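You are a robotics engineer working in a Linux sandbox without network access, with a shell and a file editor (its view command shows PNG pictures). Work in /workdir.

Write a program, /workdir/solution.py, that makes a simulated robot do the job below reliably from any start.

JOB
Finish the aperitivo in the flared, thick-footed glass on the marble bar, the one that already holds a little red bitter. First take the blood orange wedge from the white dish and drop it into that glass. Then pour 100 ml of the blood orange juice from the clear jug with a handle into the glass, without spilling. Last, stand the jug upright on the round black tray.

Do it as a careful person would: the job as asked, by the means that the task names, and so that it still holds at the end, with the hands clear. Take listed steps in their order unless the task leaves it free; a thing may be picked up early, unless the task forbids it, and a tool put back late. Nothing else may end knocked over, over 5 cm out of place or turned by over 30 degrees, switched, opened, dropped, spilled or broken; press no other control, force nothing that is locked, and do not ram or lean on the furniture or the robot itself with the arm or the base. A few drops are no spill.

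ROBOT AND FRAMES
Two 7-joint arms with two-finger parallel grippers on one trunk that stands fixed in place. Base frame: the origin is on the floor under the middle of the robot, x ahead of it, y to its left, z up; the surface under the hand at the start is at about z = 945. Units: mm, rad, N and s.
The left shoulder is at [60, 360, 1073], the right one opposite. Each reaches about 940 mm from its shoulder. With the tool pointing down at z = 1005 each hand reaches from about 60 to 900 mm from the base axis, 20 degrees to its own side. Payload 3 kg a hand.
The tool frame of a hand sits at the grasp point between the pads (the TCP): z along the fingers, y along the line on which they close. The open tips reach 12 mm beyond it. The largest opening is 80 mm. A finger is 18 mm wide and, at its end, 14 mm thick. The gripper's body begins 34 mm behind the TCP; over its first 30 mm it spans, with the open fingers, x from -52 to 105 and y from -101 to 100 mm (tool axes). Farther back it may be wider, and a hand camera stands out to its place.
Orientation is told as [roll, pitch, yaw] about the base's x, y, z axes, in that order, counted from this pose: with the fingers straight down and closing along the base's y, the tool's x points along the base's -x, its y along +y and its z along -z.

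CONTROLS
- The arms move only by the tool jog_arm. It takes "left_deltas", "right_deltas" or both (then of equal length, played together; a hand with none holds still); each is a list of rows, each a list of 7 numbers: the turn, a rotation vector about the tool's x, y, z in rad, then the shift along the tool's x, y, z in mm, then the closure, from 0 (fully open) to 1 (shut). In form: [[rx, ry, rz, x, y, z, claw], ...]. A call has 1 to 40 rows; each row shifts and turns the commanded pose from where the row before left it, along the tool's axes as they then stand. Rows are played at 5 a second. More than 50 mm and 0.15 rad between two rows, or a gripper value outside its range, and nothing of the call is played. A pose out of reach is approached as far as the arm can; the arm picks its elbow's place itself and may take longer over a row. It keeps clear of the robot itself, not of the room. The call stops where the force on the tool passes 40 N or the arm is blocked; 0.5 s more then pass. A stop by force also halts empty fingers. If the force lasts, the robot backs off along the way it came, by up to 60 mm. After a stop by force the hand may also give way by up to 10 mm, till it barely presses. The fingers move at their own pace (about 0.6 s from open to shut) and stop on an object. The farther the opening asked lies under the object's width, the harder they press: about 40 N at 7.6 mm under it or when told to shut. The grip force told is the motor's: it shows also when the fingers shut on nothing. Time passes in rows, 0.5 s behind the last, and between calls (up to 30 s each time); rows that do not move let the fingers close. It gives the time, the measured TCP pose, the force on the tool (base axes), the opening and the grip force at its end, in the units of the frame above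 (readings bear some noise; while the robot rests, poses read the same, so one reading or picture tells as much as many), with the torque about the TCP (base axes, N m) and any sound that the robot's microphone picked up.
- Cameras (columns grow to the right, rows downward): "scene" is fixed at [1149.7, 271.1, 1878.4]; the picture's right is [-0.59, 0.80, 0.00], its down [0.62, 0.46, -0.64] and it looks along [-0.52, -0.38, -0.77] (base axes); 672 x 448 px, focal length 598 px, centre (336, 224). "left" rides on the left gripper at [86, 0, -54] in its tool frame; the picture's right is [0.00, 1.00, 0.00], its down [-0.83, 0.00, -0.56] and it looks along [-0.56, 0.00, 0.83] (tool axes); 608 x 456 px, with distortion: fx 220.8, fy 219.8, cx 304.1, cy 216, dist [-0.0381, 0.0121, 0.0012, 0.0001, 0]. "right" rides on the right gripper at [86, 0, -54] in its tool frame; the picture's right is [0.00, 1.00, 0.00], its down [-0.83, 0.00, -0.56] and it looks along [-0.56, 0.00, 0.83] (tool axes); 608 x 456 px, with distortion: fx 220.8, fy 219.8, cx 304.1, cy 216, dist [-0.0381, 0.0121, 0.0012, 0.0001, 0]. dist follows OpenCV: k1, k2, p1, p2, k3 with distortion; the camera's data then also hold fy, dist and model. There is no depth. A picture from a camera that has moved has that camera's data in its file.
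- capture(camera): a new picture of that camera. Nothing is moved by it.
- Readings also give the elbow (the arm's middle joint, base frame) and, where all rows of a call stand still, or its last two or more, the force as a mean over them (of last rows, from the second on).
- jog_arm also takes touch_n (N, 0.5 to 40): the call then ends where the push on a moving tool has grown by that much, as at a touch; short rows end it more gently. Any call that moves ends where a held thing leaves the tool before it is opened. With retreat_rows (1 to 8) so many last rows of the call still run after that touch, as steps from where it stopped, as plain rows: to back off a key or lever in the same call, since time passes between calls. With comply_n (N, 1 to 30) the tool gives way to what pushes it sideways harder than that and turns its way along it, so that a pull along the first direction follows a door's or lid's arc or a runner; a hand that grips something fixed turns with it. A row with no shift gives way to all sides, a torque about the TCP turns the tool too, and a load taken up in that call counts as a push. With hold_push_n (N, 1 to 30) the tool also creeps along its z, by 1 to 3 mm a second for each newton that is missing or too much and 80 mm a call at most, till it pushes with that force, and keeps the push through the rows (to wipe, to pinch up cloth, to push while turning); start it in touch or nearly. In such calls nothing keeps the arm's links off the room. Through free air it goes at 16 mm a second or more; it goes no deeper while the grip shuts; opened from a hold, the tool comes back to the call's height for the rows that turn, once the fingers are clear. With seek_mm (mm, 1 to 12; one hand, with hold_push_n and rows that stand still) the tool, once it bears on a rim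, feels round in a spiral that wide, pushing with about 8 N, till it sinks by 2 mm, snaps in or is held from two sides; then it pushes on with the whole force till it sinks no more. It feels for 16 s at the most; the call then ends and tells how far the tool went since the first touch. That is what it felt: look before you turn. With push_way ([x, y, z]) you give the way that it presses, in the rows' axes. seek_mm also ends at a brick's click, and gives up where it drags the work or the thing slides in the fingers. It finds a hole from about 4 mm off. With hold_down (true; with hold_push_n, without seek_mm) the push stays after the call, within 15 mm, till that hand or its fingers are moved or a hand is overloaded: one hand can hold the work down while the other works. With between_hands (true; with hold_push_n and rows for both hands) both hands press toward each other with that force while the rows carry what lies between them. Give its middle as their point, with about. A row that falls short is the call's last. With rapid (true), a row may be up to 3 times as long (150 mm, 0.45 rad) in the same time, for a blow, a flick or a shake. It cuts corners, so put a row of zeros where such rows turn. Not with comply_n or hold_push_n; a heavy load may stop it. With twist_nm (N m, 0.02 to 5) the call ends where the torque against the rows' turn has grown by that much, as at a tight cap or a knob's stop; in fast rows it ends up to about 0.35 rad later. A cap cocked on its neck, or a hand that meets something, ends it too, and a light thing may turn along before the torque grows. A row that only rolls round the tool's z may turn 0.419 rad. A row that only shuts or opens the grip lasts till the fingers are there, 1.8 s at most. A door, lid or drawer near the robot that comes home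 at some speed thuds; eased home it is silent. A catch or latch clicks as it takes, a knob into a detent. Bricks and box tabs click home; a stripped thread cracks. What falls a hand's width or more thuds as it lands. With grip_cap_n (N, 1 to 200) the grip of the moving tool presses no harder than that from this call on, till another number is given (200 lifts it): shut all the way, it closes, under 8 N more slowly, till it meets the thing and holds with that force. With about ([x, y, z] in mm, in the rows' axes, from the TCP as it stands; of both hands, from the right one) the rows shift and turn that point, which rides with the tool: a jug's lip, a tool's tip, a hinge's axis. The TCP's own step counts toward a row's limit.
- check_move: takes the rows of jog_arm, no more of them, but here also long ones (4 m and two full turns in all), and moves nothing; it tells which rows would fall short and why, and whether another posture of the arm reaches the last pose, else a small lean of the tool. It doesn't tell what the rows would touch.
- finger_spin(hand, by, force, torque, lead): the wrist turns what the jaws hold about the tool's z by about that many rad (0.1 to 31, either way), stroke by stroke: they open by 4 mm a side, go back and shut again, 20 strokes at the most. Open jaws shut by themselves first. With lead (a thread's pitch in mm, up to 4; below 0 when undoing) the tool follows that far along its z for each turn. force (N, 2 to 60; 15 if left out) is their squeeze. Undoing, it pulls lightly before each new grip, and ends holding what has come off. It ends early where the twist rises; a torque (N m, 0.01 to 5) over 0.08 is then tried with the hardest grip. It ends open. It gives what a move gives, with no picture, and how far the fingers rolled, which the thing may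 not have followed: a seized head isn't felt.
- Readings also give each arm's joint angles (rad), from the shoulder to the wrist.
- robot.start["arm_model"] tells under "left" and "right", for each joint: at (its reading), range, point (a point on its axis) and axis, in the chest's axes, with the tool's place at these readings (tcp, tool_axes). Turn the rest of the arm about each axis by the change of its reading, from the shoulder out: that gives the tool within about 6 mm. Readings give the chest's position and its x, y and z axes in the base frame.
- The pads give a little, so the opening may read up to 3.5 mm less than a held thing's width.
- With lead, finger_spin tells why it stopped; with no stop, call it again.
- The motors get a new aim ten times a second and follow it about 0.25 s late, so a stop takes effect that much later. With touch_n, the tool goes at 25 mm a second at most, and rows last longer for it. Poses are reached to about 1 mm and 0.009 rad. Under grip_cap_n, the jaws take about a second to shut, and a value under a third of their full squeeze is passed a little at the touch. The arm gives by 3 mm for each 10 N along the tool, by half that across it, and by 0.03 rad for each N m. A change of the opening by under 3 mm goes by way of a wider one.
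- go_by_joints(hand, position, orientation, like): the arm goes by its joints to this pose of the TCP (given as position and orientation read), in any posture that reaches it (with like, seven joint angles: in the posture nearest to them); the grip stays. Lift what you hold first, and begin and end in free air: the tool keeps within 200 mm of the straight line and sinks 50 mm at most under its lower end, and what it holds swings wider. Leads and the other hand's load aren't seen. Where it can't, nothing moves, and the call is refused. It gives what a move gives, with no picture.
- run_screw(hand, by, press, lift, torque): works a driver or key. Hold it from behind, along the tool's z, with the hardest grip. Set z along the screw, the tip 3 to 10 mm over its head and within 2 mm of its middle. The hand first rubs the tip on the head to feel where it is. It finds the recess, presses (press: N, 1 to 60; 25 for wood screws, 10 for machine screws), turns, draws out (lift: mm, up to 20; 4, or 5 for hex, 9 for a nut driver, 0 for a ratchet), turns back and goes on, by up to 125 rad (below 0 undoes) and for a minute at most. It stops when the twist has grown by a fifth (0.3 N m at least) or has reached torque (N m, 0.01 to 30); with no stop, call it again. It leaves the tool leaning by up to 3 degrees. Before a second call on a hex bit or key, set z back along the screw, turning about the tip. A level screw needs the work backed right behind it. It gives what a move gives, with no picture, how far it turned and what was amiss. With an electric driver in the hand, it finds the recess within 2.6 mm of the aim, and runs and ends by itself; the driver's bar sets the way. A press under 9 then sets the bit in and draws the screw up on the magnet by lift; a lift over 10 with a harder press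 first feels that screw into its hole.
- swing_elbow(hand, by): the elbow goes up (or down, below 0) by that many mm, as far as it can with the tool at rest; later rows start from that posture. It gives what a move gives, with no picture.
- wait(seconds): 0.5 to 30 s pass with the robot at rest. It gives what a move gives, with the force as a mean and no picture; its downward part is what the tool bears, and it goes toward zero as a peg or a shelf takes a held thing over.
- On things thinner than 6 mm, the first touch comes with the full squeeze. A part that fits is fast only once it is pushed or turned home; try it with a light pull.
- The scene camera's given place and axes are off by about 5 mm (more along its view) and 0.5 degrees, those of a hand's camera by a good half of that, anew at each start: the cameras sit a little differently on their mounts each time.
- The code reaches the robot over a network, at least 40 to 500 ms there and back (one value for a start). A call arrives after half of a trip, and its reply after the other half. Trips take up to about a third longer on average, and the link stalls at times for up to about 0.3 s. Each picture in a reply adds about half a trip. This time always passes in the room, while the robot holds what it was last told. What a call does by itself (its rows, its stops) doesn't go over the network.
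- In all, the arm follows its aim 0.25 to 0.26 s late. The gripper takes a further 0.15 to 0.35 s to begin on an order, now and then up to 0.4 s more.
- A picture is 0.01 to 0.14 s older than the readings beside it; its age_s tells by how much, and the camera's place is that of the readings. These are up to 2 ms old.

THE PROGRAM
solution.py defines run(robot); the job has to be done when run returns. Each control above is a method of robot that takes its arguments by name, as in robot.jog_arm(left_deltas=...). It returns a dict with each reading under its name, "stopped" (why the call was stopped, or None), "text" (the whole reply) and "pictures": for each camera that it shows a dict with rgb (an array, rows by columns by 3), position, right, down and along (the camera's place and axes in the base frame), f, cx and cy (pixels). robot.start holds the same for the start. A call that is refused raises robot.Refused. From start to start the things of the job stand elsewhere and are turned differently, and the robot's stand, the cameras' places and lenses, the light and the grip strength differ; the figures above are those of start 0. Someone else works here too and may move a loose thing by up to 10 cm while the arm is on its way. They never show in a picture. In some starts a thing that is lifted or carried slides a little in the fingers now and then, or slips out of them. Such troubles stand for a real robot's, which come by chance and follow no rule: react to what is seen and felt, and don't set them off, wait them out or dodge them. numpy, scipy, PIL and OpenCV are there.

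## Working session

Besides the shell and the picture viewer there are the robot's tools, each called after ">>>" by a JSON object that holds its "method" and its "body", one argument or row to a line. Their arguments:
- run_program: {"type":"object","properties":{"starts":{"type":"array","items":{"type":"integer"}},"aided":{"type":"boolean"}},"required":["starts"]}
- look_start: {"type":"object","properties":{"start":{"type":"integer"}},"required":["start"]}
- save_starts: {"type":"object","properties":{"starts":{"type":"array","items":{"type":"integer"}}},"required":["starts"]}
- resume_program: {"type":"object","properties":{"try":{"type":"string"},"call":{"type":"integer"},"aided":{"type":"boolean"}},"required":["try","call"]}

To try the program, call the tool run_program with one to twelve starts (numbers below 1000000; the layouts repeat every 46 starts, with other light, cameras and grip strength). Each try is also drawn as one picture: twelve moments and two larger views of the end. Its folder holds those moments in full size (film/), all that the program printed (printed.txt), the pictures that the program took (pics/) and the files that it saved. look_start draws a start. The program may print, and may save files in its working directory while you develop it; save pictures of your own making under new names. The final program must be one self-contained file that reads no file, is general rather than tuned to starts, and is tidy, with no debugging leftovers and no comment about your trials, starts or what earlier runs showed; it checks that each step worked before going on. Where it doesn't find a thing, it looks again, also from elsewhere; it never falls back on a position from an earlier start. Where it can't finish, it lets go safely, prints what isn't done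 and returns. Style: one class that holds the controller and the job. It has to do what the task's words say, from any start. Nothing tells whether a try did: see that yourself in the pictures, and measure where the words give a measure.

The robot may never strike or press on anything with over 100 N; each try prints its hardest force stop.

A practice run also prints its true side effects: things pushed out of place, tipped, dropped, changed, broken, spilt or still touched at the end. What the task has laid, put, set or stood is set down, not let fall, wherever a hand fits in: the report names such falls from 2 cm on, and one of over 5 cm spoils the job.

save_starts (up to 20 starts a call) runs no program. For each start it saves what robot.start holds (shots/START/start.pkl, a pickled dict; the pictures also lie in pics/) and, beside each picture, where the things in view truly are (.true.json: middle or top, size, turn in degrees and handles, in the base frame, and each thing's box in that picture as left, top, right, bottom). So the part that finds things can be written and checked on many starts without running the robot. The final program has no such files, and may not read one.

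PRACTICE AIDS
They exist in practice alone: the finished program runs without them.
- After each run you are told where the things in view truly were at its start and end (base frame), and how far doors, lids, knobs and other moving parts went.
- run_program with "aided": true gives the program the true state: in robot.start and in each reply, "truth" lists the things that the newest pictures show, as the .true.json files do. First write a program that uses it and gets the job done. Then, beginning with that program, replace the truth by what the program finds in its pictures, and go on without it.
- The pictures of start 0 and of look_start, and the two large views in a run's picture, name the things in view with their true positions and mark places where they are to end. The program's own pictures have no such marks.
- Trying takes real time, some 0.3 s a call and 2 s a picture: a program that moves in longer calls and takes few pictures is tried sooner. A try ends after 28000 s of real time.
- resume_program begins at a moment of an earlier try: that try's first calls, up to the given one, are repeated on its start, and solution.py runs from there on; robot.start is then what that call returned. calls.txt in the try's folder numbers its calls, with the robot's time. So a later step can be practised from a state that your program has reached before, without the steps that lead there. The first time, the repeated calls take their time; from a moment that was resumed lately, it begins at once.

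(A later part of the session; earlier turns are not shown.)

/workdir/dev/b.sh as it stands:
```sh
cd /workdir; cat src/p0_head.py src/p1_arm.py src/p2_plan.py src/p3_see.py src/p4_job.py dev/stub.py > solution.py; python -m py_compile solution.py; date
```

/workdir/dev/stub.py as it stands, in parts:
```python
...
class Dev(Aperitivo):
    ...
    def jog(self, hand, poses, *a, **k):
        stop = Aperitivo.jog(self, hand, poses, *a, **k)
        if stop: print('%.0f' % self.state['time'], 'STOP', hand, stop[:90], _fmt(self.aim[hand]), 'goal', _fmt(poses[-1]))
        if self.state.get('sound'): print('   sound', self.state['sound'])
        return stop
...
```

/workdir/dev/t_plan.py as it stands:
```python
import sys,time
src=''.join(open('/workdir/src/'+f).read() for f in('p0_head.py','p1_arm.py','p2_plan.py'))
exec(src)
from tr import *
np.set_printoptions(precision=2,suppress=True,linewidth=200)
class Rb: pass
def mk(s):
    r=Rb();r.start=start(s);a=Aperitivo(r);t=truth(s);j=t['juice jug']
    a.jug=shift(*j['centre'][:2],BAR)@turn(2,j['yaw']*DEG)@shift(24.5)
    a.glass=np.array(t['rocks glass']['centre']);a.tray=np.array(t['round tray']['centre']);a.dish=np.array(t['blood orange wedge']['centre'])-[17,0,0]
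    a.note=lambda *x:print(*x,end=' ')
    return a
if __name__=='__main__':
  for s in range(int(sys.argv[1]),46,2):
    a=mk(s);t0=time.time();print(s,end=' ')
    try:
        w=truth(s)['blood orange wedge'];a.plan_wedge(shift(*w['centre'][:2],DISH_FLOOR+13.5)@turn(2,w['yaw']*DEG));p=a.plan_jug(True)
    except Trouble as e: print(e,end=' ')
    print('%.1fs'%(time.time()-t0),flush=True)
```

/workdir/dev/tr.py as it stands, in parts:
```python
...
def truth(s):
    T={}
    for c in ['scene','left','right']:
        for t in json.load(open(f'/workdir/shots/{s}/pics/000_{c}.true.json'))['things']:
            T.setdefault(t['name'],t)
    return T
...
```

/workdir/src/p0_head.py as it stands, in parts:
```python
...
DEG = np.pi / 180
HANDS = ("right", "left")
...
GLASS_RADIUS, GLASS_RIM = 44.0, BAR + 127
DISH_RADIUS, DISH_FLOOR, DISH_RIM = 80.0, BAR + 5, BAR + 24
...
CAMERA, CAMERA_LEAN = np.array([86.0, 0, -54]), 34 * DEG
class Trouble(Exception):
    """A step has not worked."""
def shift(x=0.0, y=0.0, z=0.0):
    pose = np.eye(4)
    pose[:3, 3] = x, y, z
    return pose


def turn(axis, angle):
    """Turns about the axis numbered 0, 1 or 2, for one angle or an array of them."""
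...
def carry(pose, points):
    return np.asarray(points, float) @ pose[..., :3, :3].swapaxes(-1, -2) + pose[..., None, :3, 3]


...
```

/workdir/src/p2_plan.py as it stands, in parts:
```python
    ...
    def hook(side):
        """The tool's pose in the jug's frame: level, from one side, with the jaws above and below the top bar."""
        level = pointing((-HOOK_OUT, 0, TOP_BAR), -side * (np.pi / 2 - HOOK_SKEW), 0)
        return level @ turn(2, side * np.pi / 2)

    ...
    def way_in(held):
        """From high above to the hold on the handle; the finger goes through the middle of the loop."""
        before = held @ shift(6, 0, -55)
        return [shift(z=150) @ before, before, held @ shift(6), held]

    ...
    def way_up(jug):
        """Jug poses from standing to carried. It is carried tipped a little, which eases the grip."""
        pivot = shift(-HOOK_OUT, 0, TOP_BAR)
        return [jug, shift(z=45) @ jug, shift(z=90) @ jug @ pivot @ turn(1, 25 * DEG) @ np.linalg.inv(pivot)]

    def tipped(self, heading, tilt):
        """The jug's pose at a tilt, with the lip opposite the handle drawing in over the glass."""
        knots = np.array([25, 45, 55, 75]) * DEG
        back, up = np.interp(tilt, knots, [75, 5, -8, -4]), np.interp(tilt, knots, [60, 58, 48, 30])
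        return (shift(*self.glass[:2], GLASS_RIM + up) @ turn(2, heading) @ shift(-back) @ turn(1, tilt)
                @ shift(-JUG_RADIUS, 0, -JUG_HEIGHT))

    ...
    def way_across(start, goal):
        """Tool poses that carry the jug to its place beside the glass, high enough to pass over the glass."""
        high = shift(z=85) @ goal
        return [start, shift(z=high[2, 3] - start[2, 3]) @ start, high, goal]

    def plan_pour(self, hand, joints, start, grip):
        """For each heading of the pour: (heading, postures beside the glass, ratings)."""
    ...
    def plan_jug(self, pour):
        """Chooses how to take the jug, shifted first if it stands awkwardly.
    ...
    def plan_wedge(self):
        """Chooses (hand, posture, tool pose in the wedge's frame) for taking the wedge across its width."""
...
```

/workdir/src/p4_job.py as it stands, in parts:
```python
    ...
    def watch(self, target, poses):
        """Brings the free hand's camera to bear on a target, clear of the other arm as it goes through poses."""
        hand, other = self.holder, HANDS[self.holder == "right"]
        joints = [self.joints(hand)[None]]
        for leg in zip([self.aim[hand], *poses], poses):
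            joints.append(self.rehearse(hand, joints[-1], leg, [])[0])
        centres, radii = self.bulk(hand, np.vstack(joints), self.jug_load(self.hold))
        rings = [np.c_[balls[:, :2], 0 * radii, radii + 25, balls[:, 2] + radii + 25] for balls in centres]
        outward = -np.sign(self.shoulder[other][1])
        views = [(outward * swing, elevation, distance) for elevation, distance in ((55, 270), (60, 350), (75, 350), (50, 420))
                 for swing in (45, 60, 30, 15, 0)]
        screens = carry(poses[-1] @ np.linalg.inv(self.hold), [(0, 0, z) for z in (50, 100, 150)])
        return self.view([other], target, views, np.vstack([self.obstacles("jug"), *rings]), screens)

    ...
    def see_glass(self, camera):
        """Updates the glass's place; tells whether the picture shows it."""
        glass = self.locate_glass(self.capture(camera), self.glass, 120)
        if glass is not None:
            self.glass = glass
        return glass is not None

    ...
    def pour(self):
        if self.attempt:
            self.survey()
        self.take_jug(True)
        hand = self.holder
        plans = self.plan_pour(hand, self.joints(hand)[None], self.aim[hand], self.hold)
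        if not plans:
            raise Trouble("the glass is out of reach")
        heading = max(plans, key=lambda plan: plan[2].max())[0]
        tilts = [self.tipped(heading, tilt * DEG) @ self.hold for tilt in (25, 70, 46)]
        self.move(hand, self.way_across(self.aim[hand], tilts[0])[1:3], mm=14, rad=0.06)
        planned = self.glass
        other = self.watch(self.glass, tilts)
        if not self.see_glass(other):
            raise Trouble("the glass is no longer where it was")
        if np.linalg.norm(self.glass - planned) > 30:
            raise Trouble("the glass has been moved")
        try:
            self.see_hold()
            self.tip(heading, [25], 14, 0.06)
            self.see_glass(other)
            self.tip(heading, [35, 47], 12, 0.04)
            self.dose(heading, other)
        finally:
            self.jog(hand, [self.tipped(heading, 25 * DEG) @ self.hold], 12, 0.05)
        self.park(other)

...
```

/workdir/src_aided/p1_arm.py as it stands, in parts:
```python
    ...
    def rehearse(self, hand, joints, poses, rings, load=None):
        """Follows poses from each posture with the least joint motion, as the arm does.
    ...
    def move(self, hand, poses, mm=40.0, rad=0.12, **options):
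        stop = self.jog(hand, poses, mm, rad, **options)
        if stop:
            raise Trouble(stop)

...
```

```bash
cd /workdir/dev; sed -i 's/shift(24.5)/shift(22.5)/' t_plan.py; cat > t7.py <<'E'
from t_plan import *
exec('class A2(Aperitivo):\n'+open('/workdir/src/p4_job.py').read().split('\n\n\ndef run')[0])
PARK=[-0.3, -0.6, 0, 1.75, 0, 2.0, -0.3]
for s in range(int(sys.argv[1]),46,2):
    a=mk(s);a.__class__=A2;t0=time.time();print(s,end=' ')
    w=truth(s)['blood orange wedge'];a.wedge=shift(*w['centre'][:2],DISH_FLOOR+13.5)@turn(2,w['yaw']*DEG)
    for h in HANDS: a.state[h+'_joint angles']=PARK
    try:
        h=a.plan_wedge()[0];print('w',h[0],'%.2f'%a.dbg,end=' ')
        h,side,q,sh=a.plan_jug(True);print('j',h[0],side,'%.2f'%a.dbg,bool(sh),end=' ')
        if sh:
            a.jug=sh[3][-3]@np.linalg.inv(sh[3][2])@a.jug
        g=a.hook(side);up=[p@g for p in a.way_up(a.jug)]
        q=a.rehearse(h,q,a.way_in(a.jug@g)+up[1:],[])[0]
        plans=a.plan_pour(h,q,up[-1],g);heading,_,r=max(plans,key=lambda p:p[2].max())
        tilts=[a.tipped(heading,t*DEG)@g for t in (25,70,46)];way=a.way_across(up[-1],tilts[0])[:3]
        a.state[h+'_joint angles']=a.rehearse(h,q,way,[])[0][0];a.aim[h]=way[-1];a.holder=h;a.hold=g
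        def travel(hand,pose,posture):
            cam=carry(pose,[CAMERA])[0]-[*a.glass[:2],GLASS_RIM];d=cam/np.linalg.norm(cam)
            sc=carry(tilts[-1]@np.linalg.inv(g),[(0,0,z) for z in (50,100,150)])-[*a.glass[:2],GLASS_RIM]
            print('pour %.2f head %.0f view %.2f'%(r.max(),heading/DEG,a.dbg),cam.round(),'aside %.0f'%np.linalg.norm(np.cross(sc,d),axis=1).min(),end=' ')
        a.travel=travel;a.watch(np.array([*a.glass[:2],GLASS_RIM]),tilts)
    except Trouble as e: print(e,end=' ')
    print('%.1fs'%(time.time()-t0),flush=True)
E
(OMP_NUM_THREADS=1 python t7.py 0 > o0.txt 2>&1 &  OMP_NUM_THREADS=1 python t7.py 1 > o1.txt 2>&1; wait); cat o0.txt o1.txt | sort -n
```

```text
0 w l 0.45 j r 1 0.52 False pour 0.52 head 70 view 0.43 [-60. 143. 221.] aside 77 5.8s
1 w l 0.45 j r -1 0.38 False pour 0.38 head -5 view 0.26 [-60. 143. 221.] aside 50 3.5s
2 w l 0.21 j l 1 0.38 True pour 0.43 head 27 view 0.12 [-150. -224.  322.] aside 37 10.5s
3 w l 0.43 j r 1 0.49 True pour 0.55 head 52 view 0.35 [-53. 146. 221.] aside 74 3.9s
4 w l 0.48 j l 1 0.58 True pour 0.64 head 11 view 0.26 [ -47. -148.  221.] aside 49 17.8s
5 w l 0.39 j r 1 0.48 True pour 0.54 head 70 view 0.43 [-60. 143. 221.] aside 77 6.9s
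6 w l 0.45 j r -1 0.45 False no camera can be brought there 3.7s
7 w l 0.55 j r 1 0.54 True pour 0.62 head 53 view 0.41 [-49. 147. 221.] aside 75 4.3s
8 w l 0.47 j r 1 0.35 True pour 0.39 head 70 view 0.43 [-60. 143. 221.] aside 77 7.1s
9 w l 0.45 j l -1 0.59 True pour 0.65 head -49 view 0.33 [ -47. -148.  221.] aside 74 15.3s
10 w l 0.45 j l 1 0.45 False pour 0.48 head 8 view 0.26 [ -54. -145.  221.] aside 50 6.2s
11 w l 0.49 j l 1 0.41 True pour 0.46 head 11 view 0.26 [ -47. -148.  221.] aside 49 12.6s
12 w l 0.45 j r -1 0.42 False pour 0.42 head -20 view 0.19 [-104.  249.  322.] aside 47 3.4s
13 w l 0.45 j r -1 0.29 True pour 0.33 head -17 view 0.15 [-176.  205.  322.] aside 39 24.3s
14 w l 0.45 j l 1 0.43 True pour 0.48 head 3 view 0.31 [ -19. -154.  221.] aside 58 4.4s
15 w l 0.24 j r 1 0.45 True pour 0.50 head 70 view 0.43 [-60. 143. 221.] aside 77 9.5s
16 w l 0.18 j r 1 0.45 True pour 0.50 head 52 view 0.35 [-53. 146. 221.] aside 74 9.0s
17 w l 0.45 j l 1 0.54 True pour 0.65 head 11 view 0.26 [ -47. -148.  221.] aside 49 9.4s
18 w l 0.45 j r -1 0.35 False pour 0.49 head -49 view 0.11 [-30. 268. 322.] aside 41 2.8s
19 w l 0.36 j l 1 0.46 True pour 0.51 head 11 view 0.26 [ -47. -148.  221.] aside 49 14.4s
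20 w r 0.35 j r 1 0.50 True pour 0.55 head 59 view 0.42 [-26. 153. 221.] aside 78 10.4s
21 w l 0.41 j l 1 0.39 True pour 0.51 head 11 view 0.26 [ -47. -148.  221.] aside 49 15.5s
22 w l 0.40 j r 1 0.41 False pour 0.55 head 52 view 0.35 [-53. 146. 221.] aside 74 5.4s
23 w l 0.45 j r 1 0.43 False pour 0.43 head 70 view 0.43 [-60. 143. 221.] aside 77 6.4s
24 w l 0.14 j r -1 0.36 False pour 0.52 head -8 view 0.26 [-53. 146. 221.] aside 50 8.2s
25 w l 0.45 j r 1 0.41 True pour 0.56 head 59 view 0.34 [-73. 159. 303.] aside 69 2.8s
26 w l 0.45 j r -1 0.44 True pour 0.49 head -20 view 0.19 [-104.  249.  322.] aside 47 4.8s
27 w l 0.45 j r 1 0.62 True pour 0.69 head 53 view 0.41 [-49. 147. 221.] aside 75 4.1s
28 w l 0.45 j l -1 0.51 False pour 0.51 head -52 view 0.35 [ -54. -145.  221.] aside 74 8.8s
29 w l 0.45 j r 1 0.41 True pour 0.56 head 59 view 0.42 [-26. 153. 221.] aside 78 3.0s
30 w l 0.45 j r 1 0.49 True pour 0.54 head 70 view 0.43 [-60. 143. 221.] aside 77 5.5s
31 w l 0.45 j l 1 0.52 False pour 0.52 head 8 view 0.26 [ -54. -145.  221.] aside 50 2.8s
32 w l 0.36 j r 1 0.39 True pour 0.43 head 70 view 0.43 [-60. 143. 221.] aside 77 8.0s
33 w l 0.45 j l 1 0.63 False pour 0.63 head 11 view 0.26 [ -47. -148.  221.] aside 49 4.6s
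34 w l 0.45 j r 1 0.38 True pour 0.42 head 70 view 0.29 [-215.  163.  322.] aside 75 6.1s
35 w l 0.45 j l -1 0.40 False pour 0.53 head -50 view 0.41 [ -43. -149.  221.] aside 75 3.9s
36 w l 0.31 j l 1 0.38 True pour 0.42 head 27 view 0.12 [-150. -224.  322.] aside 37 9.3s
37 w l 0.55 j r 1 0.41 True pour 0.67 head 56 view 0.42 [-17. 154. 221.] aside 78 5.6s
38 w l 0.45 j r 1 0.41 True pour 0.55 head 59 view 0.42 [-26. 153. 221.] aside 78 7.1s
39 w l 0.31 j l 1 0.38 True pour 0.43 head 27 view 0.12 [-150. -224.  322.] aside 37 8.6s
40 w l 0.43 j r -1 0.36 False pour 0.54 head -8 view 0.26 [-53. 146. 221.] aside 50 2.5s
41 w l 0.43 j r 1 0.47 True pour 0.53 head 52 view 0.21 [-59. 165. 303.] aside 69 5.1s
42 w l 0.45 j r 1 0.68 False pour 0.69 head 56 view 0.42 [-17. 154. 221.] aside 78 5.7s
43 w l 0.45 j r 1 0.40 True pour 0.44 head 56 view 0.42 [-17. 154. 221.] aside 78 5.5s
44 w l 0.45 j r -1 0.38 False pour 0.38 head -5 view 0.15 [-68. 161. 303.] aside 44 2.8s
45 w l 0.45 j l 1 0.54 True pour 0.60 head 11 view 0.26 [ -47. -148.  221.] aside 49 14.7s
```

```bash
cd /workdir; python - <<'E'
s=open('src/p4_job.py').read()
s=s.replace('''        views = [(outward * swing, elevation, distance) for elevation, distance in ((55, 270), (60, 350), (75, 350), (50, 420))
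                 for swing in (45, 60, 30, 15, 0)]
''','''        views = [(outward * swing, elevation, distance)
                 for elevation, distance in ((55, 270), (60, 350), (50, 420), (60, 480), (45, 540), (45, 640))
                 for swing in (45, 60, 30, 15, 0)]
''')
s=s.replace('''        self.move(hand, self.way_across(self.aim[hand], tilts[0])[1:3], mm=14, rad=0.06)
        planned = self.glass
        other = self.watch(self.glass, tilts)
        if not self.see_glass(other):
            raise Trouble("the glass is no longer where it was")
        if np.linalg.norm(self.glass - planned) > 30:
            raise Trouble("the glass has been moved")
''','''        across = self.way_across(self.aim[hand], tilts[0])
        self.move(hand, across[1:3], mm=14, rad=0.06)
        planned = self.glass
        other = self.watch(self.glass, tilts)
        seen = self.see_glass(other)
        if not seen:
            self.jog(hand, [shift(-100 * np.cos(heading), -100 * np.sin(heading)) @ across[2]], mm=14)
            seen = self.see_glass(other)
            self.move(hand, [across[2]], mm=14)
        if not seen or np.linalg.norm(self.glass - planned) > 30:
            raise Trouble("the glass is no longer where it was")
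''')
open('src/p4_job.py','w').write(s)
E
sh dev/b.sh; cd dev; sed -i 's/range(int(sys.argv\[1\]),46,2)/eval(sys.argv[1])/' t7.py; python t7.py '[6,2,13,18]'
```

```text
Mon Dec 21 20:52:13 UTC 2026
6 w l 0.45 j r -1 0.45 False pour 0.45 head -50 view 0.10 [-148.  352.  382.] aside 23 3.8s
2 w l 0.21 j l 1 0.38 True pour 0.43 head 27 view 0.13 [-123. -361.  382.] aside 50 12.1s
13 w l 0.45 j r -1 0.29 True pour 0.33 head -17 view 0.19 [-166.  344.  382.] aside 53 26.0s
18 w l 0.45 j r -1 0.35 False pour 0.49 head -49 view 0.13 [-30. 268. 322.] aside 41 4.2s
```

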